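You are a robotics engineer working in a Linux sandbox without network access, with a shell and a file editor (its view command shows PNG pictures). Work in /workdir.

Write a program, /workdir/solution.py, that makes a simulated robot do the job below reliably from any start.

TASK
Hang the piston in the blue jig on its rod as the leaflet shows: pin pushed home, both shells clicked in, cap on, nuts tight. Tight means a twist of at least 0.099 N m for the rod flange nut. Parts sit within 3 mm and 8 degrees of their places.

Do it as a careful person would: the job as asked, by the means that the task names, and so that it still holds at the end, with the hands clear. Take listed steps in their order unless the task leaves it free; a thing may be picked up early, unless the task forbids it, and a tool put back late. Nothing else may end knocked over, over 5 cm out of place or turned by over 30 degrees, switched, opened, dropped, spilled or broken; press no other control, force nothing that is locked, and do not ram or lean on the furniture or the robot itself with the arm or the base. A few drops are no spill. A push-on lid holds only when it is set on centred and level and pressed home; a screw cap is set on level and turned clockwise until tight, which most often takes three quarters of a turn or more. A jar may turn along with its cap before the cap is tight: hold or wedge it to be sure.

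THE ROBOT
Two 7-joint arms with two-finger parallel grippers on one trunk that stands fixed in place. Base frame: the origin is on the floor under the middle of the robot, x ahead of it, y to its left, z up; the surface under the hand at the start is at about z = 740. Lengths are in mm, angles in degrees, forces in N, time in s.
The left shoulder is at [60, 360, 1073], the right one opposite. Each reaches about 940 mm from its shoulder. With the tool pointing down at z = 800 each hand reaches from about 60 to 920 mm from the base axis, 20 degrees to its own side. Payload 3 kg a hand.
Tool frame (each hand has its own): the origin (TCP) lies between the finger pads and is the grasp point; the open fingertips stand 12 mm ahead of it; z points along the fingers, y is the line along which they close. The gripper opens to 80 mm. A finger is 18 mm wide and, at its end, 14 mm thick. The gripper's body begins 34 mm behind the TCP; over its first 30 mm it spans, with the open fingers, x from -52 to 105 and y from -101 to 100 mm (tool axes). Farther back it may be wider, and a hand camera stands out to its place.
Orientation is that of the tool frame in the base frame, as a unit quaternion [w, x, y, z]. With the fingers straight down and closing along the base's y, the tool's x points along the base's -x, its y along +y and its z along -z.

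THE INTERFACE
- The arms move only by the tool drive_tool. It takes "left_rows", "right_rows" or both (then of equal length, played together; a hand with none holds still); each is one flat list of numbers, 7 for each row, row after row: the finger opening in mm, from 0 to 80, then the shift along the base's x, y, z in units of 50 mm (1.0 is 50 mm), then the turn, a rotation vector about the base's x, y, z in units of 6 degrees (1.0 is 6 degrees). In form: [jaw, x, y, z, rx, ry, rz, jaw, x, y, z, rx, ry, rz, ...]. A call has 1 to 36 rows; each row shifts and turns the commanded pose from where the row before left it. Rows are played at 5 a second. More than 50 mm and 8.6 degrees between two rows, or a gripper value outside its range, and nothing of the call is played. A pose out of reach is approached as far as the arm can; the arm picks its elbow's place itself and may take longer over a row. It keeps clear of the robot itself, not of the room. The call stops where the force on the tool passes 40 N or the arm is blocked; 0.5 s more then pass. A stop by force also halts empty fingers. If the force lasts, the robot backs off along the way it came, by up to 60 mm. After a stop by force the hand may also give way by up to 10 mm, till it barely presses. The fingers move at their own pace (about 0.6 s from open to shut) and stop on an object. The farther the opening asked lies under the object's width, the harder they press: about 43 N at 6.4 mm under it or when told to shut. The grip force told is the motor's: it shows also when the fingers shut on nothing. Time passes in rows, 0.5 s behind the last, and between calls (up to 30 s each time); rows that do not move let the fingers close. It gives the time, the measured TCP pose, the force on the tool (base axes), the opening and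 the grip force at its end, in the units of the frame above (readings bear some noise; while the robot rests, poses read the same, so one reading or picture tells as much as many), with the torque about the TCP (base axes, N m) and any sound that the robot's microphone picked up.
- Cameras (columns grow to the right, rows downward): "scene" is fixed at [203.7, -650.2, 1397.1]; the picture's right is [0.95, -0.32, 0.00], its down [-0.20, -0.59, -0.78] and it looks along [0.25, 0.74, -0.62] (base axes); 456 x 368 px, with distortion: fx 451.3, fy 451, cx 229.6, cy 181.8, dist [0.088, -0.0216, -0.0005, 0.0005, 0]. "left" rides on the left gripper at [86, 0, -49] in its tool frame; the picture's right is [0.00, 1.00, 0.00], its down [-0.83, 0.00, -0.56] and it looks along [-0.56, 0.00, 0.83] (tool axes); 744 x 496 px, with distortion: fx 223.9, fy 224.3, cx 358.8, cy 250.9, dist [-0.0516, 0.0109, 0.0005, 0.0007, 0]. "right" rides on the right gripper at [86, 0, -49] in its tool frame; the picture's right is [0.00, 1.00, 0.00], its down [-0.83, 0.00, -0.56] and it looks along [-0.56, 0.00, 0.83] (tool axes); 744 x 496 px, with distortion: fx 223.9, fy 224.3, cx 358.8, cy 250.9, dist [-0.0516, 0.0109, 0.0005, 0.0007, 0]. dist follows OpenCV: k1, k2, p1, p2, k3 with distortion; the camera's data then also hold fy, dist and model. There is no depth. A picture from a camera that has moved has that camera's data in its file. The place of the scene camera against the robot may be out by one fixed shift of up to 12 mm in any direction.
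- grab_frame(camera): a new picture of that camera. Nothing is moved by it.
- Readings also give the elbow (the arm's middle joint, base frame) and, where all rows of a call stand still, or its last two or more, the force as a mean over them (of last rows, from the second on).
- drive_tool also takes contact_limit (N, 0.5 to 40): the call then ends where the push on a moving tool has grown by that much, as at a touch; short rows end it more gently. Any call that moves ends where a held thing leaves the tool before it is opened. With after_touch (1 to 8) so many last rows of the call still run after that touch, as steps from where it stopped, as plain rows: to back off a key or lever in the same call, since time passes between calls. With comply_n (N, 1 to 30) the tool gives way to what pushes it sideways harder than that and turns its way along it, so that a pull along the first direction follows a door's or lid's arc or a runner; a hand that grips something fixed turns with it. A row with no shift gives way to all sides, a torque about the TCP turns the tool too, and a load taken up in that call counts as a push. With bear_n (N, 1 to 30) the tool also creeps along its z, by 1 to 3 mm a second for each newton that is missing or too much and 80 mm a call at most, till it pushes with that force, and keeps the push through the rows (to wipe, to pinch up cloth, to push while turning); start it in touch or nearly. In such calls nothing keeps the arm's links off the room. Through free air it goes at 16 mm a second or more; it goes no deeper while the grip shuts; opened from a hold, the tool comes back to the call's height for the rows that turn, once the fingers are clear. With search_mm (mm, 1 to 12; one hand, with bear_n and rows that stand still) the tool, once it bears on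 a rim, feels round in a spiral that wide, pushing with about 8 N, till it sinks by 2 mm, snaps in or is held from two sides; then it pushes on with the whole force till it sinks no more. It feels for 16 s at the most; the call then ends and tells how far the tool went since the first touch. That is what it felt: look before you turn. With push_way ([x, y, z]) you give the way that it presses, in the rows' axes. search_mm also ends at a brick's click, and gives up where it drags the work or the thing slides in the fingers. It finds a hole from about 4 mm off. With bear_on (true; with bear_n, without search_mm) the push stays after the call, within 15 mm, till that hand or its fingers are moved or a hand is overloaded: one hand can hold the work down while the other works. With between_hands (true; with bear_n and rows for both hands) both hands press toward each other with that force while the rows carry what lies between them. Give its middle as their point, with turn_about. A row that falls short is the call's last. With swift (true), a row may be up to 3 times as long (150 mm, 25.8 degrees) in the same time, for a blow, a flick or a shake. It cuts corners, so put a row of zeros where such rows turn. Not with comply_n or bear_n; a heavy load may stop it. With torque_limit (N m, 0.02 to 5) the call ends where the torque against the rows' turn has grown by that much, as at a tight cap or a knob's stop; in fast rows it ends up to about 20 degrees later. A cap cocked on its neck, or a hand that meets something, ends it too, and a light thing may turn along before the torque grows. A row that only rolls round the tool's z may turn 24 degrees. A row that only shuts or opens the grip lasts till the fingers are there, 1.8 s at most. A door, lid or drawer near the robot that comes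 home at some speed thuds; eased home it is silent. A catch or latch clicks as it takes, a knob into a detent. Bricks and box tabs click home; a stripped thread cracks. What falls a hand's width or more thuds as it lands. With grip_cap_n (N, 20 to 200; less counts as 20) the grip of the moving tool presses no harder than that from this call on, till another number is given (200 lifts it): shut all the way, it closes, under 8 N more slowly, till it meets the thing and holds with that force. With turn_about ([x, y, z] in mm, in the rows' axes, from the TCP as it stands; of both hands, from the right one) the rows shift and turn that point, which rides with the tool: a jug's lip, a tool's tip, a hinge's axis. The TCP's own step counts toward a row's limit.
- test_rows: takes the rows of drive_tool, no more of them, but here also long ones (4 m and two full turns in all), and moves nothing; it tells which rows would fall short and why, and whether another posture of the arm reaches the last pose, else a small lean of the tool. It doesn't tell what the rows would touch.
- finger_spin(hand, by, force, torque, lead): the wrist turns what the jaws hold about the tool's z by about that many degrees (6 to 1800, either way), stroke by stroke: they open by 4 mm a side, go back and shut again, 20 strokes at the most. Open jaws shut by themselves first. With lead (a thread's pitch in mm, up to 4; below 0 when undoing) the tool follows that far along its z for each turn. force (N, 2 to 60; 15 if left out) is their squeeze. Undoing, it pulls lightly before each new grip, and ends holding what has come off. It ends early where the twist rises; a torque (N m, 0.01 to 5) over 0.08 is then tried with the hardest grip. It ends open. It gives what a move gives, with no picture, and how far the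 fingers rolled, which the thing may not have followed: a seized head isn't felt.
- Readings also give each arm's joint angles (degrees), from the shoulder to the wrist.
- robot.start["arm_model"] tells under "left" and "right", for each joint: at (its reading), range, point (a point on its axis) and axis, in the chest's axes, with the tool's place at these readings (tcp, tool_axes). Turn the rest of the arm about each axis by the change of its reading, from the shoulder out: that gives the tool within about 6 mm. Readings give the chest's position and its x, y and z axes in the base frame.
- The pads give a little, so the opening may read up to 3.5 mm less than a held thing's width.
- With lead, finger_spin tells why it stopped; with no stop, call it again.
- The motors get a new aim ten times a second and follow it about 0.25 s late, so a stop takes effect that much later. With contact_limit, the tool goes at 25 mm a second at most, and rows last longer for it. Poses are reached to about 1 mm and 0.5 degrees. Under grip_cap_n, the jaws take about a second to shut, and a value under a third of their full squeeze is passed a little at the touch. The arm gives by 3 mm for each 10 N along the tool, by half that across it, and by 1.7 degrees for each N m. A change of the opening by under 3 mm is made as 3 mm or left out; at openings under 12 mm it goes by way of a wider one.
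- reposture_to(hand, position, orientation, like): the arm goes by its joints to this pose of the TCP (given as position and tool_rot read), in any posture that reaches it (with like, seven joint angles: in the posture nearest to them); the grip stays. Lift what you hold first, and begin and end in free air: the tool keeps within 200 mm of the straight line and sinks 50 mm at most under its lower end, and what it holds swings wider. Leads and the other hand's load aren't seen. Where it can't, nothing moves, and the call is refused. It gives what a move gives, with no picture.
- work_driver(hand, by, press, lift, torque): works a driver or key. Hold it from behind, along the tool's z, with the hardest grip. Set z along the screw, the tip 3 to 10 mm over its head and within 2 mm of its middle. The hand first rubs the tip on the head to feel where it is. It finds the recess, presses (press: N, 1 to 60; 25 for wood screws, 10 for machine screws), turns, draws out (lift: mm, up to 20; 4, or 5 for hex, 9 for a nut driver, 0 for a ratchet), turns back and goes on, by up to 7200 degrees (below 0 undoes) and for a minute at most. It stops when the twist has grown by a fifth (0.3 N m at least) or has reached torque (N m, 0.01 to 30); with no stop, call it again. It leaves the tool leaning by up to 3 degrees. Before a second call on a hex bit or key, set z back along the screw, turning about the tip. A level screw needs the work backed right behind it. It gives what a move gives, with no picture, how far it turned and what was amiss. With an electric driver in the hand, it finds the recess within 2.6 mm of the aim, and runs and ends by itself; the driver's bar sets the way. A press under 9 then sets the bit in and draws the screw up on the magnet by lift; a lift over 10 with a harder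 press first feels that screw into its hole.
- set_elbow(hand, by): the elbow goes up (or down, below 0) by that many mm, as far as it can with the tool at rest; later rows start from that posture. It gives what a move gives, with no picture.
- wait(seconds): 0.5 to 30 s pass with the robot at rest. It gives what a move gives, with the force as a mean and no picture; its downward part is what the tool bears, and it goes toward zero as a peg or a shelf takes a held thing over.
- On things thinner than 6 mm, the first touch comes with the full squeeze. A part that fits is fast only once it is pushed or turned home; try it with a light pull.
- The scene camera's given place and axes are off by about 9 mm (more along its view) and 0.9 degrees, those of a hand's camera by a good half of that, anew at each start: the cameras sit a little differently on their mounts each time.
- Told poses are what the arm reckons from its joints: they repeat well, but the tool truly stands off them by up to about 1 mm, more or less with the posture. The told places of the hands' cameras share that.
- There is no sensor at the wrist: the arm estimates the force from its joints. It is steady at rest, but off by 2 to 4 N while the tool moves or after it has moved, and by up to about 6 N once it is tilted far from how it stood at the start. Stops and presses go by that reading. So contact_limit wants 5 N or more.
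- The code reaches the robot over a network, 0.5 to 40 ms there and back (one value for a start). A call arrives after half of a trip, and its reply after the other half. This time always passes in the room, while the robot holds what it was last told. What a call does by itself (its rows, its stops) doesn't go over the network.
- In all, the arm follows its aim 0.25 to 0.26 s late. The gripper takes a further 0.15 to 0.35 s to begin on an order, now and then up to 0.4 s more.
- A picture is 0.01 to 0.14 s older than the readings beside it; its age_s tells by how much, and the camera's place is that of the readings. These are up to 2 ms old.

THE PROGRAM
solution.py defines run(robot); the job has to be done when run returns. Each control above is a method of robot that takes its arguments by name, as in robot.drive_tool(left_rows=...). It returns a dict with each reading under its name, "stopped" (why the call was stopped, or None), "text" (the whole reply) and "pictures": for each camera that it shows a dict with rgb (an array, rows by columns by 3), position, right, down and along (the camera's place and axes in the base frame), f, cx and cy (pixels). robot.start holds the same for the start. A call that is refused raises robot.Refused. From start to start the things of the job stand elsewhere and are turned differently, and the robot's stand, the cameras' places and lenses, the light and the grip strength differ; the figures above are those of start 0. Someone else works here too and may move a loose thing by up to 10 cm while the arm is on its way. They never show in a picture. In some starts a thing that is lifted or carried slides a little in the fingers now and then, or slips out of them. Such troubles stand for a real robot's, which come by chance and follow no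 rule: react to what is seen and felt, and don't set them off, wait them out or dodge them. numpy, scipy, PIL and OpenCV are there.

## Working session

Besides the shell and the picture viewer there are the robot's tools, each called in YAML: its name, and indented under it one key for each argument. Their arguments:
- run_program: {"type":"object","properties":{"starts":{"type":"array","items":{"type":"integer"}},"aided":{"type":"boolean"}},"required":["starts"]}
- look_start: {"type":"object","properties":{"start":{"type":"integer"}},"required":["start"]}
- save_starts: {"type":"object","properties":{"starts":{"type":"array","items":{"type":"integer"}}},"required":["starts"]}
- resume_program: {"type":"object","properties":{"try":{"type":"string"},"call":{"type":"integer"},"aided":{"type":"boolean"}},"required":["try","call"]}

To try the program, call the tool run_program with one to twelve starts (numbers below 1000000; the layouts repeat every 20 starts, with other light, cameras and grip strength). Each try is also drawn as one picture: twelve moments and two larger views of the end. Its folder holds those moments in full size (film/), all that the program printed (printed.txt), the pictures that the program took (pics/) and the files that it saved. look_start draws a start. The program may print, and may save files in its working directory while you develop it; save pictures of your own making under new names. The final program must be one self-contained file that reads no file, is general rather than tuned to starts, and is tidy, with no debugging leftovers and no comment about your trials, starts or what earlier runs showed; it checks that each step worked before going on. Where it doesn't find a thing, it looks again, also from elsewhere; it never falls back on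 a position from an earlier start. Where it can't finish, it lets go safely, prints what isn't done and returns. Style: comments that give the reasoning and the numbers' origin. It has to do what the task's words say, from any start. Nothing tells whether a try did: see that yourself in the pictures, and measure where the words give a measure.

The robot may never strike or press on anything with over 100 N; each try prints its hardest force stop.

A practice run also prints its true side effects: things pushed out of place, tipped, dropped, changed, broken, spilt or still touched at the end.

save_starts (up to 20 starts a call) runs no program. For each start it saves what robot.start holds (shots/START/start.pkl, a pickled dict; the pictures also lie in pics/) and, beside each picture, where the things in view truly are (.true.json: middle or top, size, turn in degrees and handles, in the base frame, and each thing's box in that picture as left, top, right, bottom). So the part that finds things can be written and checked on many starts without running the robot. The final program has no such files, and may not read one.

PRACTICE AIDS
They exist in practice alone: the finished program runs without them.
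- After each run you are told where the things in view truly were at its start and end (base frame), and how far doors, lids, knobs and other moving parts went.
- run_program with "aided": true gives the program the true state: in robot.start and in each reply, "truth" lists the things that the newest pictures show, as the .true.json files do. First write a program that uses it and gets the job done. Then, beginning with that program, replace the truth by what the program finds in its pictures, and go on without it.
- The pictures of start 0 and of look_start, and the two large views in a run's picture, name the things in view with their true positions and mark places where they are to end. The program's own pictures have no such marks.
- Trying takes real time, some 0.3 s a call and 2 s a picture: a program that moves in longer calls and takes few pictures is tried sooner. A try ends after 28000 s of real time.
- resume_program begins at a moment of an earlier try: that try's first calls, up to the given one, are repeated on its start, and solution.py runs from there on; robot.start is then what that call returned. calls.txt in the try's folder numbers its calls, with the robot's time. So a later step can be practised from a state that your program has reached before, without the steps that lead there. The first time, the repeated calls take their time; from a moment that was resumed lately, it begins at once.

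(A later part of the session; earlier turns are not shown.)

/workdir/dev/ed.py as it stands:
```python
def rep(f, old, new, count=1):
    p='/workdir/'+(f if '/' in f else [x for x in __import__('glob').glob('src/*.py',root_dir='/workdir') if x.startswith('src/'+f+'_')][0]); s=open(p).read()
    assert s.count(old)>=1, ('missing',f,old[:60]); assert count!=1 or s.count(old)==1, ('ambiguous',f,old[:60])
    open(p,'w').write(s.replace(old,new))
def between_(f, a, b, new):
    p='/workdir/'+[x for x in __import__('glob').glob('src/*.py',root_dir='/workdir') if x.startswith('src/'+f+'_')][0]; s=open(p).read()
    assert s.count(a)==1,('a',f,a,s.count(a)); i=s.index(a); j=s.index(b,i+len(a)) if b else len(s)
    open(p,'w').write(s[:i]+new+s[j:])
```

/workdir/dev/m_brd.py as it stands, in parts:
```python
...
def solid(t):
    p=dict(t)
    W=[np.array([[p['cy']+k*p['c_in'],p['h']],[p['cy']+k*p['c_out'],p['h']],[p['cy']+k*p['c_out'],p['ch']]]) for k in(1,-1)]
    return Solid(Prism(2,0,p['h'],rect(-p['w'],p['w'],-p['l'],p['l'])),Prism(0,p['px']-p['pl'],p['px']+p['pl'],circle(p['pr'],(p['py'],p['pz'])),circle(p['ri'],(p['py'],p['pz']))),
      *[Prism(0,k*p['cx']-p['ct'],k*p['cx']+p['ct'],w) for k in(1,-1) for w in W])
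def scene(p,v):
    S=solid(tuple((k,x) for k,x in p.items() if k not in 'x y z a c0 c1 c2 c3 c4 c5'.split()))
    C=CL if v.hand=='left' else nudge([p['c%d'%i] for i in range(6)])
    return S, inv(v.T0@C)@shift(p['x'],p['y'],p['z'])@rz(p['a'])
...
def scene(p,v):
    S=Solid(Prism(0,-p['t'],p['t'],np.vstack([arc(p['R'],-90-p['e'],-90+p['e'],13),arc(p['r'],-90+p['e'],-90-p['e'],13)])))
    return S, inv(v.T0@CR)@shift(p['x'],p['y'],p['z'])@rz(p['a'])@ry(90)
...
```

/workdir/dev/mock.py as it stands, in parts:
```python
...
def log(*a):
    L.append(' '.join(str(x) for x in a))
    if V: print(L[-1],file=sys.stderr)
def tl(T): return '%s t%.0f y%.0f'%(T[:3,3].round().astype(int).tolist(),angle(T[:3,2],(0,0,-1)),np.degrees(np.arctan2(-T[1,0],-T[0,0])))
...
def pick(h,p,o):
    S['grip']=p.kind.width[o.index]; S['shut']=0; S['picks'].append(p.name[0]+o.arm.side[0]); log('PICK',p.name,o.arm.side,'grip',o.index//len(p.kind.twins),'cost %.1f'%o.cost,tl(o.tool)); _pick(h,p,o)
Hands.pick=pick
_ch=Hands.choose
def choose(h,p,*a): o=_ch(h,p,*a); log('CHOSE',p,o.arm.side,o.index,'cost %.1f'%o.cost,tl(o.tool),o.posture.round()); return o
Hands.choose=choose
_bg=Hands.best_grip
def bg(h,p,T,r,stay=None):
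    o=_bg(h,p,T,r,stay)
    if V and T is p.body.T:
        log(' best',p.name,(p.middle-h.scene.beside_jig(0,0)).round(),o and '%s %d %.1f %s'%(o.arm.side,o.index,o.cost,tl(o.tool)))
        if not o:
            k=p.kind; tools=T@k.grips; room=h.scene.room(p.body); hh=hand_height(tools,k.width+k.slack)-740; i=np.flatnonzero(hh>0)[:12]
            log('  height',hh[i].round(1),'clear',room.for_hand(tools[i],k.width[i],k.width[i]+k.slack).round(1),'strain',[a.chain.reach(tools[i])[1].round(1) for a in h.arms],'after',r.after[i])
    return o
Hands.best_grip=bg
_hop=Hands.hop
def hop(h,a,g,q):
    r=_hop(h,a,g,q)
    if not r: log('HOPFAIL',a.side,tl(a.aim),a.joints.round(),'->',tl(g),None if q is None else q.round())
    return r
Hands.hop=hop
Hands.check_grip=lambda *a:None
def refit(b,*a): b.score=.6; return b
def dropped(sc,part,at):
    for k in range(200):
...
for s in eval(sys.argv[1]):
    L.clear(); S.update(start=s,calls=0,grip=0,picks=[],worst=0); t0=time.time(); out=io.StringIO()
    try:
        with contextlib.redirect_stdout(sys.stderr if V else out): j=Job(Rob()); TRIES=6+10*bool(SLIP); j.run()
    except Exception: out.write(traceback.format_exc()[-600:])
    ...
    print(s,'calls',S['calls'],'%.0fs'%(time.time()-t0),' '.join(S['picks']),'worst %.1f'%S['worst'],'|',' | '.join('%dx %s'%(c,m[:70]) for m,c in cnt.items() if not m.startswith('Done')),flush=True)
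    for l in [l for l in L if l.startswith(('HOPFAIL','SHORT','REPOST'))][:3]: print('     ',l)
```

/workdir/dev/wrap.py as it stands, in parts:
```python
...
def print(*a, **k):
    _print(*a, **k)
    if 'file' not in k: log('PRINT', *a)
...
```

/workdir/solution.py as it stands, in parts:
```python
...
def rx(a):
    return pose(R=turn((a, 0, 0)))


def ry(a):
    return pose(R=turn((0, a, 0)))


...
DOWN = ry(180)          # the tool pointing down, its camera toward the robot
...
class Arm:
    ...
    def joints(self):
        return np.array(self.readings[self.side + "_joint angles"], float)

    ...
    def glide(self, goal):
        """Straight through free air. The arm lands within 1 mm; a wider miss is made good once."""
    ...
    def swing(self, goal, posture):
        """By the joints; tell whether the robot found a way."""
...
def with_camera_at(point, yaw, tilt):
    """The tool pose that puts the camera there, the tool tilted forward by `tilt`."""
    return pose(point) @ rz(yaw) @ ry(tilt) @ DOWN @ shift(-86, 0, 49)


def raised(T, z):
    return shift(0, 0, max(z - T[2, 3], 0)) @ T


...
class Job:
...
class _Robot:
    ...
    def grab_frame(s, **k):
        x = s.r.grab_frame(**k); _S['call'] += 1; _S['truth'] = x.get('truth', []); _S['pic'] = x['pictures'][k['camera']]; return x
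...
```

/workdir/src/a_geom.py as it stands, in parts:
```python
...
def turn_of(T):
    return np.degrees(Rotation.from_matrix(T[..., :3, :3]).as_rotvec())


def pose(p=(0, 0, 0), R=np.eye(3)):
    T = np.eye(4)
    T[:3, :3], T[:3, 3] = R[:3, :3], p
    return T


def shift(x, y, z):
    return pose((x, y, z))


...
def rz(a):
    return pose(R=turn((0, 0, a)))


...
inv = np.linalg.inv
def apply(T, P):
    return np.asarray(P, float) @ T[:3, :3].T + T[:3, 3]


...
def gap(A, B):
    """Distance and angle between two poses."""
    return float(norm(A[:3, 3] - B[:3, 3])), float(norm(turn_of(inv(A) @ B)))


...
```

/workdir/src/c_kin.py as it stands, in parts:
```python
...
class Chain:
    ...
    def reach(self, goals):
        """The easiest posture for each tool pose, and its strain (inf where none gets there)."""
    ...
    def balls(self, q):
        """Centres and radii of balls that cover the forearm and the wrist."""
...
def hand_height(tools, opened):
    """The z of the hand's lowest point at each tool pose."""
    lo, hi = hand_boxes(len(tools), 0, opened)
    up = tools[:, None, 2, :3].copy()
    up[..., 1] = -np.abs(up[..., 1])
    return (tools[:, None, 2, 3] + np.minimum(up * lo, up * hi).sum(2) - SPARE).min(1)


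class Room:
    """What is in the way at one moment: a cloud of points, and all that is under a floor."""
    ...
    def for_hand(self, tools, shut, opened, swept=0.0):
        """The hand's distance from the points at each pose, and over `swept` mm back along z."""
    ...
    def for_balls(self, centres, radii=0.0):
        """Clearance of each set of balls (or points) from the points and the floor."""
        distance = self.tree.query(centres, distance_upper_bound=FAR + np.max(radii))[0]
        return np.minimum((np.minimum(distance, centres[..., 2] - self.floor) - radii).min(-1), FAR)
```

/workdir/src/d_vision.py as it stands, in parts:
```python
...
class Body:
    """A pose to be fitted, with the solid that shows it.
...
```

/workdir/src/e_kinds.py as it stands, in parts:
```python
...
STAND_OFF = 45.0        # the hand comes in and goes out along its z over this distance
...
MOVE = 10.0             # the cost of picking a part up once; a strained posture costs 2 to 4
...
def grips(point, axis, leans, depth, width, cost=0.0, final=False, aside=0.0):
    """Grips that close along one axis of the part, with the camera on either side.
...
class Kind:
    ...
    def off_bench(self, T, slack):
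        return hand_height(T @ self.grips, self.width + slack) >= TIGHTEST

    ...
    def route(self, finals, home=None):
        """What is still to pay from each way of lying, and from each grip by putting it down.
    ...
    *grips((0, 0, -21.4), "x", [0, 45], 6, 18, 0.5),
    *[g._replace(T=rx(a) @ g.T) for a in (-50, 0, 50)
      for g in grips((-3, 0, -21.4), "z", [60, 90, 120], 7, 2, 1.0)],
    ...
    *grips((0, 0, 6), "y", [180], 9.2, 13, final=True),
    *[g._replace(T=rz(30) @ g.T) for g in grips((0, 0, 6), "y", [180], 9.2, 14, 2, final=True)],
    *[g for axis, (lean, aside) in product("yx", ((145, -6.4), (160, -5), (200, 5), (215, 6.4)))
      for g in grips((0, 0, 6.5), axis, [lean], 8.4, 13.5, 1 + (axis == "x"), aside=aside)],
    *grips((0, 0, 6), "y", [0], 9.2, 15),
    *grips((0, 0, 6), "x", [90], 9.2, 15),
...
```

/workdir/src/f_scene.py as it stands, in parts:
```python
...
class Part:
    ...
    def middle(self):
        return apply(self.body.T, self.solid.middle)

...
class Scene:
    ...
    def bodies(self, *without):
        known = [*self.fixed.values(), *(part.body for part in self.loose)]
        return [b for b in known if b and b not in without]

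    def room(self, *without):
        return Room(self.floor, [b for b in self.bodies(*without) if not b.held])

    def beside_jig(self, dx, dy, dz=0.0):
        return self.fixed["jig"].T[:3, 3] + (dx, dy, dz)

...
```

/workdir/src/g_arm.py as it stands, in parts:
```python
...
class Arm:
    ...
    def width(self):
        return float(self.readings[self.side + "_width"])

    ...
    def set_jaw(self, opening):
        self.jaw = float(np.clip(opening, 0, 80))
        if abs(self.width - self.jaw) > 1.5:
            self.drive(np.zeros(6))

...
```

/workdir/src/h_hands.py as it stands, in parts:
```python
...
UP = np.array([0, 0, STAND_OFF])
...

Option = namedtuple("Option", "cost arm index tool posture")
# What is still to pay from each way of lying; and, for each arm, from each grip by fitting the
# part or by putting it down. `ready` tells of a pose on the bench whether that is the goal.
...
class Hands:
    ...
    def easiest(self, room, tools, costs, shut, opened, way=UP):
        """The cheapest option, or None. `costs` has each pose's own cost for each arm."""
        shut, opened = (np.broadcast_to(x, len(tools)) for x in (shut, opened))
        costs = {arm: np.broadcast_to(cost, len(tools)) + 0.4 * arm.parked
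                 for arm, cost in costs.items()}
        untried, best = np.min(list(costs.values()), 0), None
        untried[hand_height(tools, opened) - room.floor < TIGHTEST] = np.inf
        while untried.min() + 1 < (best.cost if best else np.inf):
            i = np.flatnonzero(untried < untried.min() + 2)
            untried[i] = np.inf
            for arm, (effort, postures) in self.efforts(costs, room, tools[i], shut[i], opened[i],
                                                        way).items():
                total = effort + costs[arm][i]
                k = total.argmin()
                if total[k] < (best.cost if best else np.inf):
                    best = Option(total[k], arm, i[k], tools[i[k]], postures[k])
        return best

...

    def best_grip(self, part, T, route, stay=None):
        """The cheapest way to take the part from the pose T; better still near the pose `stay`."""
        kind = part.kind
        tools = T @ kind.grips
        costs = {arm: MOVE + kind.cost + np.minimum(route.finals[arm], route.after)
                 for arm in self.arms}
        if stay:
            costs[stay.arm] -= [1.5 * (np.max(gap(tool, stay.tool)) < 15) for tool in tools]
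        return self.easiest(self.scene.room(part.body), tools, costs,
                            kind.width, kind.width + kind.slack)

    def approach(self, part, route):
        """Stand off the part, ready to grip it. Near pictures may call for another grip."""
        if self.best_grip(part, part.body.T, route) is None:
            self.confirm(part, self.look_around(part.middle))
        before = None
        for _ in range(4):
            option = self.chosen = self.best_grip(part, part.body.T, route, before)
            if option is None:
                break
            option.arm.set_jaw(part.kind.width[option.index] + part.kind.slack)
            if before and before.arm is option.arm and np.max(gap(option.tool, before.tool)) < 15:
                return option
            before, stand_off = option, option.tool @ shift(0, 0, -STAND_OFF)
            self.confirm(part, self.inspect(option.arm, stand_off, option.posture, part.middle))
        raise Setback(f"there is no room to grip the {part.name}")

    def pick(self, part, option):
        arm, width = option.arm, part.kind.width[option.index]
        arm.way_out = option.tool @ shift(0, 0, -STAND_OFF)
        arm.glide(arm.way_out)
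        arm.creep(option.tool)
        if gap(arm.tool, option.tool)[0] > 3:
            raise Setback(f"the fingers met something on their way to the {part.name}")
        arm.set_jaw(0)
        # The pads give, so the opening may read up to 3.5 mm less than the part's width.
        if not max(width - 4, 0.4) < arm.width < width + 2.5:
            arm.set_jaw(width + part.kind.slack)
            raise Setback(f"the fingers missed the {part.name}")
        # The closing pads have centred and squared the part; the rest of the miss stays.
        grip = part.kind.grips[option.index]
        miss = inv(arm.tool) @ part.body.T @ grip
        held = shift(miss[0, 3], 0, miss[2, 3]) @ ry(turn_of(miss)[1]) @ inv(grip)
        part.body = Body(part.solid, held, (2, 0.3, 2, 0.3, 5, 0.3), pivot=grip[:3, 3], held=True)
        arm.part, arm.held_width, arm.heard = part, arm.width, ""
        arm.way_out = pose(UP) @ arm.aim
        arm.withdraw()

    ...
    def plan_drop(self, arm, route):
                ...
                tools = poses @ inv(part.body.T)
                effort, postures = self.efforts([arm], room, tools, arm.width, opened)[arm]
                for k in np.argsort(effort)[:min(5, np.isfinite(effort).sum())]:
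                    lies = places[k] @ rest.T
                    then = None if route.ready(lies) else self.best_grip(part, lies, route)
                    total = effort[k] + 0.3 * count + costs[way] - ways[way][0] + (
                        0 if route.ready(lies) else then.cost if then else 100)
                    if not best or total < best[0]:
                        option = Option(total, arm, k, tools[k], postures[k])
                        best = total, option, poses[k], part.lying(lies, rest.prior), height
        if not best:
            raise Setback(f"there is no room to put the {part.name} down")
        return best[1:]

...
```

```bash
cd /workdir && python3 - <<'E'
exec(open('/workdir/dev/ed.py').read())
between_('dev/mock.py',"    if V and T is p.body.T:","    return o\nHands.best_grip","""    if V and T is p.body.T:
        log(' best',p.name,(p.middle-h.scene.beside_jig(0,0)).round(),o and '%s %d %.1f %s'%(o.arm.side,o.index,o.cost,tl(o.tool)))
    if not o and T is p.body.T and not S.get('why'):
        S['why']=1
        k=p.kind; tools=T@k.grips; room=h.scene.room(p.body); op=k.width+k.slack; hh=hand_height(tools,op)-740
        i=np.flatnonzero((hh>=.8)&np.isfinite(np.minimum(r.after,np.min(list(r.finals.values()),0))))
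        cl=room.for_hand(tools[i],k.width[i],op[i]); log('WHY',p.name,(p.middle-h.scene.beside_jig(0,0)).round(),'yaw',turn_of(T).round(),len(i))
        names={id(b):n for n,b in h.scene.fixed.items()}; names.update({id(q.body):q.name for q in h.scene.loose})
        for j in i[np.argsort(-cl)[:3]]:
            t=tools[j][None]; back=t@shift(0,0,-STAND_OFF)
            def who(P,sw=0):
                c=[(Room(740,[b]).for_hand(P,k.width[j],op[j],sw).min(),names[id(b)][:7]) for b in h.scene.bodies(p.body)]; return '%.1f %s'%min(c)
            up=lambda e:np.vstack([shift(0,0,z)@e for z in (0,30,60,100,150)])
            qs=[a.chain.reach(t) for a in h.arms]
            log('WHY  g%d'%(j//len(k.twins)),tl(t[0]),'| at',who(t),'| swept',who(t,45),'| up',who(up(pose(UP/2)@t)),'| backup',who(up(back)),'| strain',[round(q[1][0],1) for q in qs],'balls',[round(room.for_balls(*a.chain.balls(q[0]))[0]) for a,q in zip(h.arms,qs)])
""")
rep('dev/mock.py',"S.update(start=s,","S.update(why=0,start=s,")
rep('dev/mock.py',"""[:3]: print('     ',l)""","""[:3]+[l for l in L if l.startswith('WHY')]: print('     ',l)""")
rep('dev/mock.py',"    L.clear();","    rng=np.random.default_rng([s,int(sys.argv[2]) if len(sys.argv)>2 else 0]); L.clear();")
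rep('dev/mock.py',"TRIES=6+10*bool(SLIP)","TRIES=3+10*bool(SLIP)")
E
export OMP_NUM_THREADS=1; (python3 dev/mock.py "[3,7,8,9,11]" 1 > /tmp/m0.txt 2>&1 &) ; python3 dev/mock.py "[12,14,16,17,19]" 1 > /tmp/m1.txt 2>&1; sleep 8; cat /tmp/m0.txt /tmp/m1.txt | cut -c1-230
```

```text
3 calls 348 32s rr pl cl cr cr sr sr sl cl cl fr fr worst 1.5 | 6x Setback: there is no room to grip the second nut | 1x Not done: tighten the second nut; turn the piston square again
7 calls 196 15s rr pr pr cl cl cl worst 1.4 | 6x Setback: there is no room to grip the cap | 1x Not done: click the silver shell into the cap; put the cap on; tighten
8 calls 294 28s rr pr cl cl cl sl sl cl cl worst 1.8 | 6x Setback: there is no room to grip the first nut | 1x Not done: tighten the first nut; turn the piston square again; tighten
9 calls 68 5s  worst 0.1 | 6x Setback: there is no room to grip the rod | 1x Not done: stand the rod in the piston; push the pin home; click the co
11 calls 124 12s rr pr worst 1.3 | 6x Setback: there is no room to grip the copper shell | 1x Not done: click the copper shell into the rod; click the silver shell 
12 calls 267 15s rr pr cr cr sr sr cr cr fr sr worst 1.0 | 
14 calls 335 26s rr pl cr cr sr sl sl cl cl cl fr worst 1.7 | 6x Setback: there is no room to grip the second nut | 1x Not done: tighten the second nut; turn the piston square again
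16 calls 299 20s rr pr cl cr cr cl sl sr cr cr fl sl worst 1.8 | 
17 calls 149 13s rr pr pr worst 1.3 | 6x Setback: there is no room to grip the copper shell | 1x Not done: click the copper shell into the rod; click the silver shell 
19 calls 295 26s rr pr pr cr cr sr sl cl cl fl worst 1.6 | 6x Setback: there is no room to grip the second nut | 1x Not done: tighten the second nut; turn the piston square againTraceback (most recent call last):
  File "<stdin>", line 2, in <module>
  File "<string>", line 6, in between_
IndexError: list index out of range
```

```bash
cd /workdir && cat > dev/ed.py <<'E'
import glob
def _f(k): return '/workdir/'+k if '/' in k else glob.glob('/workdir/src/%s_*.py'%k)[0]
def rep(k,old,new):
    f=_f(k); s=open(f).read(); assert s.count(old)==1,(s.count(old),old[:80]); open(f,'w').write(s.replace(old,new))
def between_(k,a,b,new):
    "replace from a (inclusive) up to b (exclusive)"
    f=_f(k); s=open(f).read(); assert s.count(a)==1,(s.count(a),a); i=s.index(a); j=s.index(b,i) if b else len(s); open(f,'w').write(s[:i]+new+s[j:])
E
python3 - <<'E'
exec(open('/workdir/dev/ed.py').read())
between_('dev/mock.py',"    if V and T is p.body.T:","    return o\nHands.best_grip","""    if V and T is p.body.T:
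        log(' best',p.name,(p.middle-h.scene.beside_jig(0,0)).round(),o and '%s %d %.1f %s'%(o.arm.side,o.index,o.cost,tl(o.tool)))
    if not o and T is p.body.T and not S.get('why'):
        S['why']=1
        k=p.kind; tools=T@k.grips; room=h.scene.room(p.body); op=k.width+k.slack; hh=hand_height(tools,op)-740
        i=np.flatnonzero((hh>=.8)&np.isfinite(np.minimum(r.after,np.min(list(r.finals.values()),0))))
        cl=room.for_hand(tools[i],k.width[i],op[i]); log('WHY',p.name,(p.middle-h.scene.beside_jig(0,0)).round(),'yaw',turn_of(T).round(),len(i))
        names={id(b):n for n,b in h.scene.fixed.items()}; names.update({id(q.body):q.name for q in h.scene.loose})
        for j in i[np.argsort(-cl)[:3]]:
            t=tools[j][None]; back=t@shift(0,0,-STAND_OFF)
            def who(P,sw=0):
                c=[(Room(740,[b]).for_hand(P,k.width[j],op[j],sw).min(),names[id(b)][:7]) for b in h.scene.bodies(p.body)]; return '%.1f %s'%min(c)
            up=lambda e:np.vstack([shift(0,0,z)@e for z in (0,30,60,100,150)])
            qs=[a.chain.reach(t) for a in h.arms]
            log('WHY  g%d'%(j//len(k.twins)),tl(t[0]),'| at',who(t),'| swept',who(t,45),'| up',who(up(pose(UP/2)@t)),'| backup',who(up(back)),'| strain',[float(round(q[1][0],1)) for q in qs],'balls',[round(room.for_balls(*a.chain.balls(q[0]))[0]) for a,q in zip(h.arms,qs)])
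""")
rep('dev/mock.py',"S.update(start=s,","S.update(why=0,start=s,")
rep('dev/mock.py',"""[:3]: print('     ',l)""","""[:3]+[l for l in L if l.startswith('WHY')]: print('     ',l)""")
rep('dev/mock.py',"    L.clear();","    rng=np.random.default_rng([s,int(sys.argv[2]) if len(sys.argv)>2 else 0]); L.clear();")
rep('dev/mock.py',"TRIES=6+10*bool(SLIP)","TRIES=3+10*bool(SLIP)")
E
cat > dev/m2.sh <<'E'
#!/bin/bash
# m2.sh LISTA LISTB [seed] [slip]
cd /workdir; export OMP_NUM_THREADS=1
python3 dev/mock.py "$1" ${3:-1} ${4:-0} > /tmp/m0.txt 2>&1 &
python3 dev/mock.py "$2" ${3:-1} ${4:-0} > /tmp/m1.txt 2>&1; wait
cat /tmp/m0.txt /tmp/m1.txt | sed 's/Setback: //g; s/there is //g; s/| 1x Not done.*/FAILED/' | cut -c1-${W:-200}
E
chmod +x dev/m2.sh; dev/m2.sh "[3,7,8,9,11]" "[12,14,16,17,19]"
```

```text
3 calls 281 22s rr pl cr cr sr sl cl cl fr fr worst 1.5 | 3x no room to grip the second nut FAILED
      WHY second nut [ 70. -47.   6.] yaw [  0.   0. -34.] 96
      WHY  g17 [619, -95, 756] t20 y116 | at 0.0 jig | swept 0.0 jig | up 7.6 jig | backup 16.7 leaflet | strain [1.2, 0.1] balls [-1, -1]
      WHY  g14 [619, -95, 756] t20 y116 | at 0.0 jig | swept 0.0 jig | up 7.6 jig | backup 16.7 leaflet | strain [1.2, 0.1] balls [-1, -1]
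      WHY  g10 [620, -97, 757] t35 y-34 | at -1.2 jig | swept -1.2 jig | up -4.5 rod | backup 7.3 rod | strain [inf, 0.0] balls [-6, 26]
7 calls 173 14s rr pr pr cr cr cr worst 1.5 | 3x no room to grip the cap FAILED
      WHY cap [104.  34.  14.] yaw [169.  62.   0.] 22
      WHY  g1 [623, 11, 761] t0 y-50 | at -0.5 leaflet | swept -0.5 leaflet | up 6.1 leaflet | backup 12.5 rod | strain [0.1, 0.2] balls [-18, -9]
      WHY  g0 [623, 11, 761] t0 y130 | at -0.5 leaflet | swept -0.5 leaflet | up 6.1 leaflet | backup 12.5 rod | strain [0.3, 0.0] balls [-14, -11]
      WHY  g0 [585, 57, 761] t0 y-50 | at -4.5 piston | swept -4.5 piston | up -4.5 rod | backup -4.5 rod | strain [0.1, 0.2] balls [15, -27]
8 calls 270 21s rr pr cr cr cl sl sl sl cl cl worst 1.3 | 3x no room to grip the first nut FAILED
      WHY first nut [89. 40.  6.] yaw [  0.   0. 156.] 96
      WHY  g18 [739, 40, 757] t35 y6 | at 7.5 jig | swept 5.2 leaflet | up 5.6 rod | backup 5.2 leaflet | strain [inf, inf] balls [25, 1]
      WHY  g13 [739, 40, 757] t35 y6 | at 7.5 jig | swept 5.2 leaflet | up 5.6 rod | backup 5.2 leaflet | strain [inf, inf] balls [25, 1]
      WHY  g10 [739, 40, 757] t35 y-24 | at 4.6 leaflet | swept 2.2 leaflet | up 4.5 jig | backup 2.2 leaflet | strain [inf, inf] balls [9, 12]
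9 calls 44 4s  worst 0.1 | 3x no room to grip the rod FAILED
      WHY rod [ -2. 123.  11.] yaw [-123.    8.  123.] 8
      WHY  g6 [669, 113, 757] t35 y-8 | at 12.9 jig | swept 12.9 jig | up 20.7 jig | backup 22.4 leaflet | strain [0.2, inf] balls [20, 22]
      WHY  g8 [665, 114, 758] t0 y-8 | at -2.8 piston | swept -2.8 piston | up 4.3 piston | backup 17.5 jig | strain [0.1, 0.1] balls [35, 12]
      WHY  g7 [665, 114, 758] t0 y172 | at -2.8 piston | swept -2.8 piston | up 4.3 piston | backup 17.5 jig | strain [0.1, 0.1] balls [35, 11]
11 calls 100 9s rr pr worst 1.2 | 3x no room to grip the copper shell FAILED
      WHY copper shell [168.  -7.   9.] yaw [ 22.  88. -22.] 20
      WHY  g38 [820, 8, 758] t30 y-168 | at 25.0 leaflet | swept 25.0 leaflet | up 35.8 leaflet | backup 40.0 board | strain [0.3, 0.5] balls [-40, -41]
      WHY  g11 [826, -12, 761] t35 y152 | at 22.7 leaflet | swept 22.7 leaflet | up 33.0 leaflet | backup 23.7 jig | strain [0.9, 0.4] balls [-37, -44]
      WHY  g37 [824, 8, 759] t0 y12 | at 22.3 leaflet | swept 22.3 leaflet | up 33.2 leaflet | backup 40.0 board | strain [inf, inf] balls [-3, -11]
12 calls 169 12s rr pr cr cr cr worst 1.1 | 3x no room to grip the silver shell FAILED
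      WHY silver shell [ 13. -77.  17.] yaw [ 107.   35. -107.] 20
      WHY  g36 [624, -189, 767] t0 y76 | at 0.3 piston | swept 0.3 piston | up 1.4 jig | backup 1.4 jig | strain [inf, 0.1] balls [-15, -9]
      WHY  g15 [605, -183, 769] t25 y36 | at -3.7 jig | swept -3.7 jig | up -3.2 jig | backup 8.6 jig | strain [0.6, 0.8] balls [19, 19]
      WHY  g6 [604, -183, 770] t48 y-144 | at -3.9 jig | swept -3.9 jig | up -3.9 jig | backup 6.9 jig | strain [0.2, 1.2] balls [40, 40]
14 calls 205 18s rr pl pr cr cr cr cr worst 1.6 | 1x the left arm fell short | 3x no room to grip the silver shell FAILED
      SHORT left [400, 2, 791] t31 y8 [ 53.  31.   6. 146.  38. -28.  22.]
      SHORT left [400, 2, 791] t31 y8 [ 53.  31.   5. 146.  37. -28.  23.]
      HOPFAIL right [502, 0, 944] t45 y-0 [19. 37. 16. 86. 15. 96. 31.] -> [587, 145, 812] t24 y87 [ 48.  69.   0.  44. -15.  86. -36.]
      WHY silver shell [ 95. -18.   9.] yaw [-54.  78.  54.] 20
      WHY  g32 [595, -28, 758] t30 y-21 | at 8.8 rod | swept 8.8 rod | up 0.7 rod | backup 11.3 leaflet | strain [0.1, 0.0] balls [19, 19]
      WHY  g24 [610, -26, 759] t0 y29 | at -0.3 jig | swept -0.3 jig | up -0.3 jig | backup -0.3 jig | strain [0.1, 0.1] balls [-16, -18]
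      WHY  g31 [591, -27, 759] t0 y159 | at -1.3 leaflet | swept -1.3 leaflet | up 6.2 leaflet | backup 15.8 leaflet | strain [0.1, 0.1] balls [-16, -10]
16 calls 155 11s rr pr cr cr worst 1.8 | 3x no room to grip the cap FAILED
      WHY cap [86. 76. 14.] yaw [177.  34.   0.] 22
      WHY  g34 [574, 5, 760] t24 y-68 | at -2.9 leaflet | swept -2.9 leaflet | up 6.7 leaflet | backup 17.9 leaflet | strain [0.6, 1.1] balls [17, 18]
      WHY  g35 [574, 5, 760] t24 y112 | at -2.9 leaflet | swept -2.9 leaflet | up 6.7 leaflet | backup 17.9 leaflet | strain [0.6, 0.0] balls [17, 23]
      WHY  g36 [575, 5, 761] t12 y-68 | at -2.9 leaflet | swept -2.9 leaflet | up -0.7 jig | backup 8.6 jig | strain [0.4, 0.6] balls [40, -7]
17 calls 119 9s rr pr pr worst 1.3 | 3x no room to grip the copper shell FAILED
      WHY copper shell [119. -47.   9.] yaw [ 74.  66. -74.] 20
      WHY  g32 [767, 13, 758] t30 y174 | at 2.2 piston | swept -4.0 jig | up 10.0 piston | backup -4.5 rod | strain [0.5, 0.2] balls [-38, -38]
      WHY  g6 [768, -7, 762] t48 y-96 | at -4.5 leaflet | swept -4.5 leaflet | up -4.5 leaflet | backup -4.5 leaflet | strain [inf, 0.2] balls [17, 40]
      WHY  g9 [768, -6, 759] t0 y84 | at -4.5 leaflet | swept -4.5 leaflet | up -4.5 leaflet | backup -4.5 leaflet | strain [inf, 0.2] balls [-16, -21]
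19 calls 278 20s rr pr pr cr cr sr sl cl cl fl worst 1.6 | 3x no room to grip the second nut FAILED
      WHY second nut [-72.  -8.   6.] yaw [0. 0. 7.] 96
      WHY  g9 [580, -58, 756] t20 y7 | at 0.5 jig | swept 0.5 jig | up 18.4 rod | backup 33.7 rod | strain [0.7, 1.2] balls [40, 40]
      WHY  g6 [580, -58, 756] t20 y7 | at 0.5 jig | swept 0.5 jig | up 18.4 rod | backup 33.7 rod | strain [0.7, 1.2] balls [40, 40]
      WHY  g14 [579, -57, 756] t20 y37 | at 0.0 jig | swept 0.0 jig | up 8.8 jig | backup 24.2 jig | strain [0.3, 1.1] balls [40, 40]
```

```bash
cd /workdir && python3 - <<'E'
exec(open('/workdir/dev/ed.py').read())
between_('e',"""    *[g._replace(T=rz(30) @ g.T) for g in grips((0, 0, 6), "y", [180]""","""    *grips((0, 0, 6), "y", [0], 9.2, 15),""",
"""    *[g for lean, off in product((160, 145), (4, 10.5))
      for g in grips((off, 0, 1.8), "y", [lean], 12.2, 13, 1, aside=-9)],
""")
rep('e',"for a in (-50, 0, 50)","for a in range(-60, 61, 30)")
rep('h',"""Option = namedtuple("Option", "cost arm index tool posture")
""","""# The jaws may come at a hemmed-in part askew (degrees) and off centre (mm): as they close, they
# push it straight and into their middle.
SQUARE_ON = [(0, 0)]
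ANY_WAY = list(product((0, -15, 15, -30, 30), (0, -14, 14, -28, 28)))

Option = namedtuple("Option", "cost arm index tool opened posture")
""")
rep('h',"best = Option(total[k], arm, i[k], tools[i[k]], postures[k])","best = Option(total[k], arm, i[k], tools[i[k]], opened[i[k]], postures[k])")
rep('h',"option = Option(total, arm, k, tools[k], postures[k])","option = Option(total, arm, k, tools[k], opened, postures[k])")
between_('h',"    def best_grip(self","    def approach(self",'''    def best_grip(self, part, T, route, ways=SQUARE_ON, stay=None):
        """The cheapest way to take the part from the pose T; better still near the pose `stay`."""
        kind, room = part.kind, self.scene.room(part.body)
        itself = Room(-np.inf, [Body(part.solid, T)])
        skin = apply(T, part.solid.skin[::3])
        onward = {arm: np.minimum(route.finals[arm], route.after) for arm in self.arms}
        usable = np.isfinite(np.min(list(onward.values()), 0)) & kind.off_bench(
            shift(0, 0, -room.floor) @ T, kind.slack)
        choices = []
        for k, (askew, off) in product(np.flatnonzero(usable), ways):
            square = T @ kind.grips[k]
            tool = pose(square[:3, 3], rz(askew) @ square) @ shift(0, off, 0)
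            opened = kind.width[k] + kind.slack + 2 * abs(off) + abs(askew) / 3
            extra = 0
            if askew or off:
                pushed = apply(tool @ inv(square), skin)
                if (opened > 80 or itself.for_hand(tool[None], opened, opened, STAND_OFF)[0] < 3
                        or room.tree.query(pushed, distance_upper_bound=3)[0].min() < 3):
                    continue
                extra = 3 + (abs(askew) + abs(off)) / 8
            choices.append((k, tool, opened, MOVE + kind.cost[k] + extra))
        if not choices:
            return None
        index, tools, opened, cost = map(np.array, zip(*choices))
        costs = {arm: cost + onward[arm][index] for arm in self.arms}
        if stay:
            costs[stay.arm] -= [1.5 * (np.max(gap(tool, stay.tool)) < 14) for tool in tools]
        option = self.easiest(room, tools, costs, kind.width[index], opened)
        return option and option._replace(index=index[option.index])

''')
rep('h',"""        if self.best_grip(part, part.body.T, route) is None:""","""        if self.best_grip(part, part.body.T, route, ANY_WAY) is None:""")
rep('h',"self.best_grip(part, part.body.T, route, before)","self.best_grip(part, part.body.T, route, ANY_WAY, before)")
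rep('h',"option.arm.set_jaw(part.kind.width[option.index] + part.kind.slack)","option.arm.set_jaw(option.opened)")
rep('h',"            arm.set_jaw(width + part.kind.slack)\n","            arm.set_jaw(option.opened)\n")
rep('dev/mock.py',"def bg(h,p,T,r,stay=None):\n    o=_bg(h,p,T,r,stay)","def bg(h,p,T,r,*a):\n    o=_bg(h,p,T,r,*a)")
rep('dev/mock.py',"S['picks'].append(p.name[0]+o.arm.side[0])","S['picks'].append(p.name[0]+o.arm.side[0]+'*'*int(o.opened>p.kind.width[o.index]+p.kind.slack+1))")
E
dev/m2.sh "[3,7,8,9,11]" "[12,14,16,17,19]"
```

```text
3 calls 282 28s rr pl cr cr sr sl cl cl fr* fr sr* worst 1.5 | 
7 calls 317 32s rr pr pr cr cr cr cl* sr* sr cr cr fl sl worst 1.5 | 
8 calls 270 38s rr pr cr cr cl sl sl sl cl cl worst 1.3 | 3x no room to grip the first nut FAILED
      WHY first nut [89. 40.  6.] yaw [  0.   0. 156.] 48
      WHY  g5 [751, 49, 756] t20 y-144 | at 2.4 piston | swept -2.0 jig | up 6.8 piston | backup -2.0 jig | strain [0.1, 0.4] balls [-16, -41]
      WHY  g7 [735, 42, 757] t35 y-24 | at 1.6 jig | swept 1.6 jig | up 1.4 jig | backup 5.4 leaflet | strain [inf, inf] balls [8, 9]
      WHY  g1 [739, 40, 755] t0 y-144 | at 0.7 leaflet | swept 0.7 leaflet | up 9.9 leaflet | backup 20.2 leaflet | strain [0.1, 0.6] balls [-19, -25]
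9 calls 304 24s rr* rl pr cr cr cr sl* sl cl cr fr sr worst 1.4 | 
11 calls 100 16s rr pr worst 1.2 | 3x no room to grip the copper shell FAILED
      WHY copper shell [168.  -7.   9.] yaw [ 22.  88. -22.] 28
      WHY  g44 [814, 4, 758] t30 y-148 | at 25.4 leaflet | swept 14.8 rod | up 36.2 leaflet | backup 14.8 rod | strain [0.4, 0.7] balls [-42, -34]
      WHY  g50 [824, 9, 758] t30 y-178 | at 23.3 leaflet | swept 23.3 leaflet | up 34.3 leaflet | backup 40.0 board | strain [0.3, 0.4] balls [-43, -43]
      WHY  g11 [826, -12, 761] t35 y152 | at 22.7 leaflet | swept 22.7 leaflet | up 33.0 leaflet | backup 23.7 jig | strain [0.9, 0.4] balls [-37, -44]
12 calls 302 25s rr pr cr cr cr sr sr sr cr cl fr sr worst 1.4 | 
      HOPFAIL right [602, -100, 944] t45 y-0 [ 14.  47.   9.  67.  10. 108.  22.] -> [587, -207, 815] t30 y-154 [ 44.  29. -21. 126. 115.   9.  70.]
14 calls 337 45s rr pl pr cr cr cr cr sr* sr sr cr cr fr worst 1.6 | 1x the left arm fell short | 3x no room to grip the second nut FAILED
      SHORT left [400, 2, 791] t31 y8 [ 53.  31.   6. 146.  38. -28.  22.]
      SHORT left [400, 2, 791] t31 y8 [ 53.  31.   5. 146.  37. -28.  23.]
      HOPFAIL right [502, 0, 944] t45 y-0 [19. 37. 16. 86. 15. 96. 31.] -> [587, 145, 812] t24 y87 [ 48.  69.   0.  44. -15.  86. -36.]
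      WHY second nut [  0. -73.  14.] yaw [ -0.  -0. -95.] 54
      WHY  g0 [500, -73, 763] t0 y-95 | at -4.5 jig | swept -4.5 jig | up -4.5 jig | backup -4.5 jig | strain [0.1, 0.6] balls [-28, -28]
      WHY  g0 [500, -73, 763] t0 y-35 | at -4.5 jig | swept -4.5 jig | up -4.5 jig | backup -4.5 jig | strain [0.1, 0.3] balls [-28, -28]
      WHY  g0 [500, -73, 763] t0 y25 | at -4.5 jig | swept -4.5 jig | up -4.5 jig | backup -4.5 jig | strain [0.2, 0.3] balls [-28, -28]
16 calls 279 27s rr pr cr cr cr* sr sr cr cr fl sl worst 1.8 | 
17 calls 119 16s rr pr pr worst 1.3 | 3x no room to grip the copper shell FAILED
      WHY copper shell [119. -47.   9.] yaw [ 74.  66. -74.] 28
      WHY  g44 [778, 11, 758] t30 y144 | at 6.1 leaflet | swept -4.5 jig | up 14.8 jig | backup -4.5 jig | strain [0.7, 0.2] balls [-22, -44]
      WHY  g31 [759, 11, 759] t0 y24 | at 2.5 jig | swept 2.5 jig | up 2.5 jig | backup 2.5 jig | strain [0.2, 0.2] balls [-11, -21]
      WHY  g38 [767, 13, 758] t30 y174 | at 2.2 piston | swept -4.0 jig | up 10.0 piston | backup -4.5 rod | strain [0.5, 0.2] balls [-38, -38]
19 calls 278 32s rr pr pr cr cr sr sl cl cl fl worst 1.6 | 3x no room to grip the second nut FAILED
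      WHY second nut [-72.  -8.   6.] yaw [0. 0. 7.] 48
      WHY  g2 [586, -57, 756] t20 y7 | at 0.0 jig | swept 0.0 jig | up 12.0 rod | backup 27.3 rod | strain [0.6, 1.1] balls [40, 40]
      WHY  g4 [593, -56, 756] t20 y7 | at 0.0 jig | swept 0.0 jig | up 5.8 rod | backup 20.9 rod | strain [0.6, 1.1] balls [37, 37]
      WHY  g0 [578, -58, 755] t0 y127 | at -4.5 jig | swept -4.5 jig | up -4.5 jig | backup -4.5 jig | strain [0.3, 0.1] balls [9, 9]
```

```bash
cd /workdir && python3 - <<'E'
exec(open('/workdir/dev/ed.py').read())
rep('e',"product((160, 145), (4, 10.5))","product((160, 145), (-4, -10.5))")
E
ls runs/020_start0 | head -30; ls runs/020_start0/film; cat runs/020_start0/calls.txt | head -5; python3 -c "
from PIL import Image; import glob
for f in sorted(glob.glob('runs/020_start0/film/*'))[:2]+glob.glob('runs/020_start0/*.png'): print(f,Image.open(f).size)"
```

```text
calls.txt
film
film.png
log.txt
pics
printed.txt
s013_loc_cap.pkl
s013_loc_copper_shell.pkl
s013_loc_first_nut.pkl
s013_loc_pin.pkl
s013_loc_rod.pkl
s013_loc_second_nut.pkl
s013_loc_silver_shell.pkl
s015_loc_rod.pkl
s017_loc_rod.pkl
s019_refit_piston.pkl
s019_refit_rod_held.pkl
s021_refit_piston.pkl
s021_refit_rod_held.pkl
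s023_refit_piston.pkl
s023_refit_rod_held.pkl
s024_refit_rod.pkl
s026_loc_pin.pkl
s029_loc_pin.pkl
s032_loc_pin.pkl
s035_loc_pin.pkl
s038_loc_pin.pkl
s041_loc_pin.pkl
s044_loc_pin.pkl
s047_loc_pin.pkl
00_0s.png
01_18s.png
02_28s.png
03_73s.png
04_88s.png
05_135s.png
06_151s.png
07_183s.png
08_206s.png
09_241s.png
10_269s.png
11_302s.png
1 1.3 s drive_tool
2 1.3 s grab_frame
3 2.7 s drive_tool
4 2.7 s grab_frame
5 5.5 s reposture_to
runs/020_start0/film/00_0s.png (640, 400)
runs/020_start0/film/01_18s.png (640, 400)
runs/020_start0/film.png (1280, 1000)
```

View /workdir/runs/020_start0/film.png

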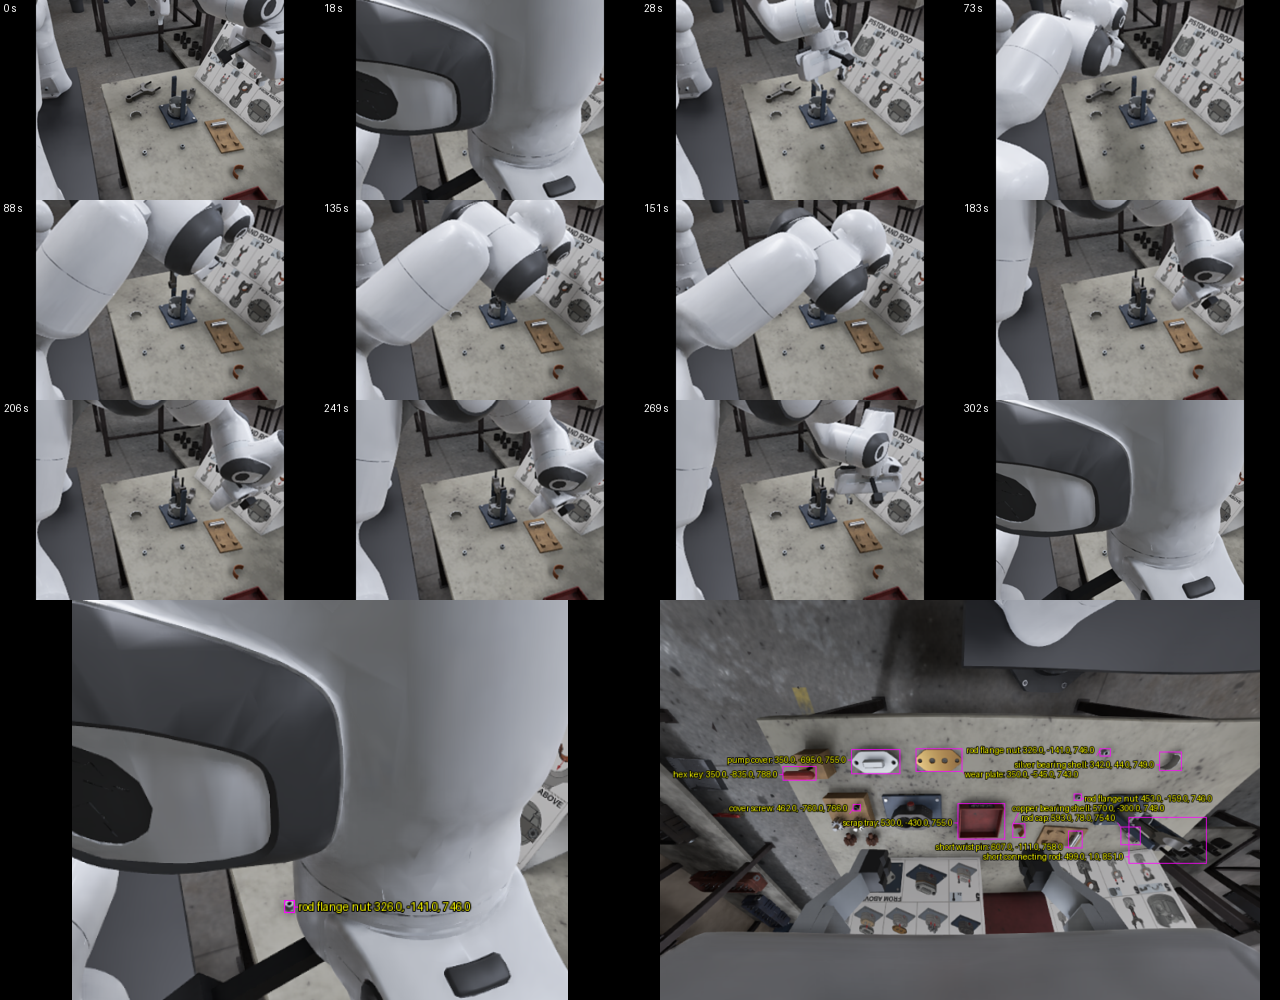

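```bash
cd /workdir && cat > dev/e20.py <<'E'

def run(robot):
    import pickle
    job=Job(robot); h=job.hands; L,R=h.arms
    def go(a,T):
        q=a.chain.reach(T[None])[0][0]; ok=a.swing(T,q); return ok
    L.glide(raised(L.aim,1080)); R.glide(raised(R.aim,1080))
    go(R,shift(250,-300,1250)@DOWN)
    go(R,shift(330,-330,1000)@ry(-80)@DOWN@rz(0)) if 0 else None
    n=0
    # the right camera looks level at the left wrist
    for cam,yaw in (((430,-250,1180),90),):
        print(go(R,with_camera_at(cam,yaw,0)@ry(0)))
    T=pose((430,-230,1150))@rz(90)@ry(-115)@DOWN@rz(180)@shift(-86,0,49)
    print(go(R,T))
    for T in [shift(480,150,1010)@rz(a)@DOWN for a in (0,90,-90,170)]+[shift(330,60,1010)@DOWN]:
        ok=go(L,T)
        for cam in ('right','scene'):
            p=robot.grab_frame(camera=cam)['pictures'][cam]
            pickle.dump(dict(pic=p,q=L.joints,tool=L.tool,chain=L.chain.__dict__),open('w%d_%s.pkl'%(n,cam),'wb'))
        n+=1; print(ok,L.joints.round())
E
cat src/*.py dev/e20.py > solution.py; python3 - <<'E'
exec(open('/workdir/dev/common.py').read())
T=pose((430,-230,1150))@rz(90)@ry(-115)@DOWN@rz(180)@shift(-86,0,49)
print(T, T[:3,:3]@(-.56,0,.83))
for a in (-125,-115,-60,-55,55,60,115,125):
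  for s in (0,180):
    T=pose((430,-230,1150))@rz(90)@ry(a)@DOWN@rz(s)@shift(-86,0,49); print(a,s,T[:3,3],T[:3,2],T[:3,:3]@(-.56,0,.83))
E
```

```text
[[  -0.      1.      0.    430.  ]
 [  -0.42   -0.      0.91 -149.25]
 [   0.91    0.      0.42 1092.77]
 [   0.      0.      0.      1.  ]] [ 0.    0.99 -0.16]
-125 0 [ 430.   -239.19 1248.55] [0.   0.82 0.57] [0.   0.36 0.93]
-125 180 [ 430.   -140.53 1107.66] [0.   0.82 0.57] [0.   1.   0.02]
-115 0 [ 430.   -221.94 1248.65] [0.   0.91 0.42] [0.   0.52 0.86]
-115 180 [ 430.   -149.25 1092.77] [0.   0.91 0.42] [ 0.    0.99 -0.16]
-60 0 [ 430.   -144.56 1199.98] [ 0.    0.87 -0.5 ] [0.   1.   0.07]
-60 180 [ 430.   -230.56 1051.02] [ 0.    0.87 -0.5 ] [ 0.    0.44 -0.9 ]
-55 0 [ 430.   -140.53 1192.34] [ 0.    0.82 -0.57] [ 0.    1.   -0.02]
-55 180 [ 430.   -239.19 1051.45] [ 0.    0.82 -0.57] [ 0.    0.36 -0.93]
55 0 [ 430.   -220.81 1051.45] [-0.   -0.82 -0.57] [-0.   -0.36 -0.93]
55 180 [ 430.   -319.47 1192.34] [-0.   -0.82 -0.57] [-0.   -1.   -0.02]
60 0 [ 430.   -229.44 1051.02] [-0.   -0.87 -0.5 ] [-0.   -0.44 -0.9 ]
60 180 [ 430.   -315.44 1199.98] [-0.   -0.87 -0.5 ] [-0.   -1.    0.07]
115 0 [ 430.   -310.75 1092.77] [-0.   -0.91  0.42] [-0.   -0.99 -0.16]
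115 180 [ 430.   -238.06 1248.65] [-0.   -0.91  0.42] [-0.   -0.52  0.86]
125 0 [ 430.   -319.47 1107.66] [-0.   -0.82  0.57] [-0.   -1.    0.02]
125 180 [ 430.   -220.81 1248.55] [-0.   -0.82  0.57] [-0.   -0.36  0.93]
```

```bash
cd /workdir && cat > dev/e20.py <<'E'

def run(robot):
    import pickle
    job=Job(robot); h=job.hands; L,R=h.arms
    def go(a,T):
        q=a.chain.reach(T[None])[0][0]; return a.swing(T,q)
    L.glide(raised(L.aim,1080)); R.glide(raised(R.aim,1080))
    n=0
    T=pose((430,-190,1240))@rz(90)@ry(-48)@DOWN@shift(-86,0,49)
    print(go(R,T))
    for T in [shift(480,170,1060)@rz(a)@DOWN for a in (0,90,-90)]+[shift(400,170,1060)@ry(-50)@DOWN,shift(380,200,1100)@rx(30)@DOWN]:
        ok=go(L,T)
        for cam in ('right','scene'):
            p=robot.grab_frame(camera=cam)['pictures'][cam]
            pickle.dump(dict(pic=p,q=L.joints,tool=L.tool,chain=L.chain.__dict__),open('w%d_%s.pkl'%(n,cam),'wb'))
        n+=1; print(ok,L.joints.round())
E
cat src/*.py dev/e20.py > solution.py
```

```text
(no output)
```

run_program:
  starts: [4]
  aided: true

```text
start 4: the program ran to its end; ended at 20 s after 18 calls; force stops 0; side effects: none; picture: runs/024_start4/film.png
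truly, at the start (base frame, mm): short connecting rod middle [735.0, 182.0, 751.0], turned 177.0 degrees; short wrist pin middle [797.0, -171.0, 757.0], turned -80.0 degrees; rod cap middle [599.0, 55.0, 754.0], turned 35.0 degrees; copper bearing shell middle [794.0, -93.0, 749.0], turned -74.0 degrees; silver bearing shell middle [613.0, -184.0, 749.0], turned 157.0 degrees; rod flange nut middle [719.0, -115.0, 746.0], turned -93.0 degrees; rod flange nut middle [606.0, -129.0, 746.0], turned 69.0 degrees; new piston middle [750.0, 0.0, 779.0], turned -180.0 degrees; shell board middle [804.0, -211.0, 751.0], turned -170.0 degrees; scrap tray middle [780.0, -430.0, 755.0], turned -90.0 degrees; wear plate middle [600.0, -545.0, 743.0], turned -90.0 degrees
truly, at the end (base frame, mm): short connecting rod middle [735.0, 182.0, 751.0], turned 177.0 degrees; short wrist pin middle [797.0, -171.0, 757.0], turned -80.0 degrees; rod cap middle [599.0, 55.0, 754.0], turned 35.0 degrees; copper bearing shell middle [794.0, -93.0, 749.0], turned -74.0 degrees; silver bearing shell middle [613.0, -184.0, 749.0], turned 157.0 degrees; rod flange nut middle [719.0, -115.0, 746.0], turned -93.0 degrees; rod flange nut middle [606.0, -129.0, 746.0], turned 69.0 degrees
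True
True [ 15. -14.   9. 136.   2.  58.  23.]
True [-12. -17.  35. 136.  11.  59. 106.]
True [ 12. -14.  12. 136.   4.  58. -69.]
True [ -9. -57.  65. 171.  58.  11.   2.]
True [ 11. -26.  25. 139. -15.  82.  36.]
```

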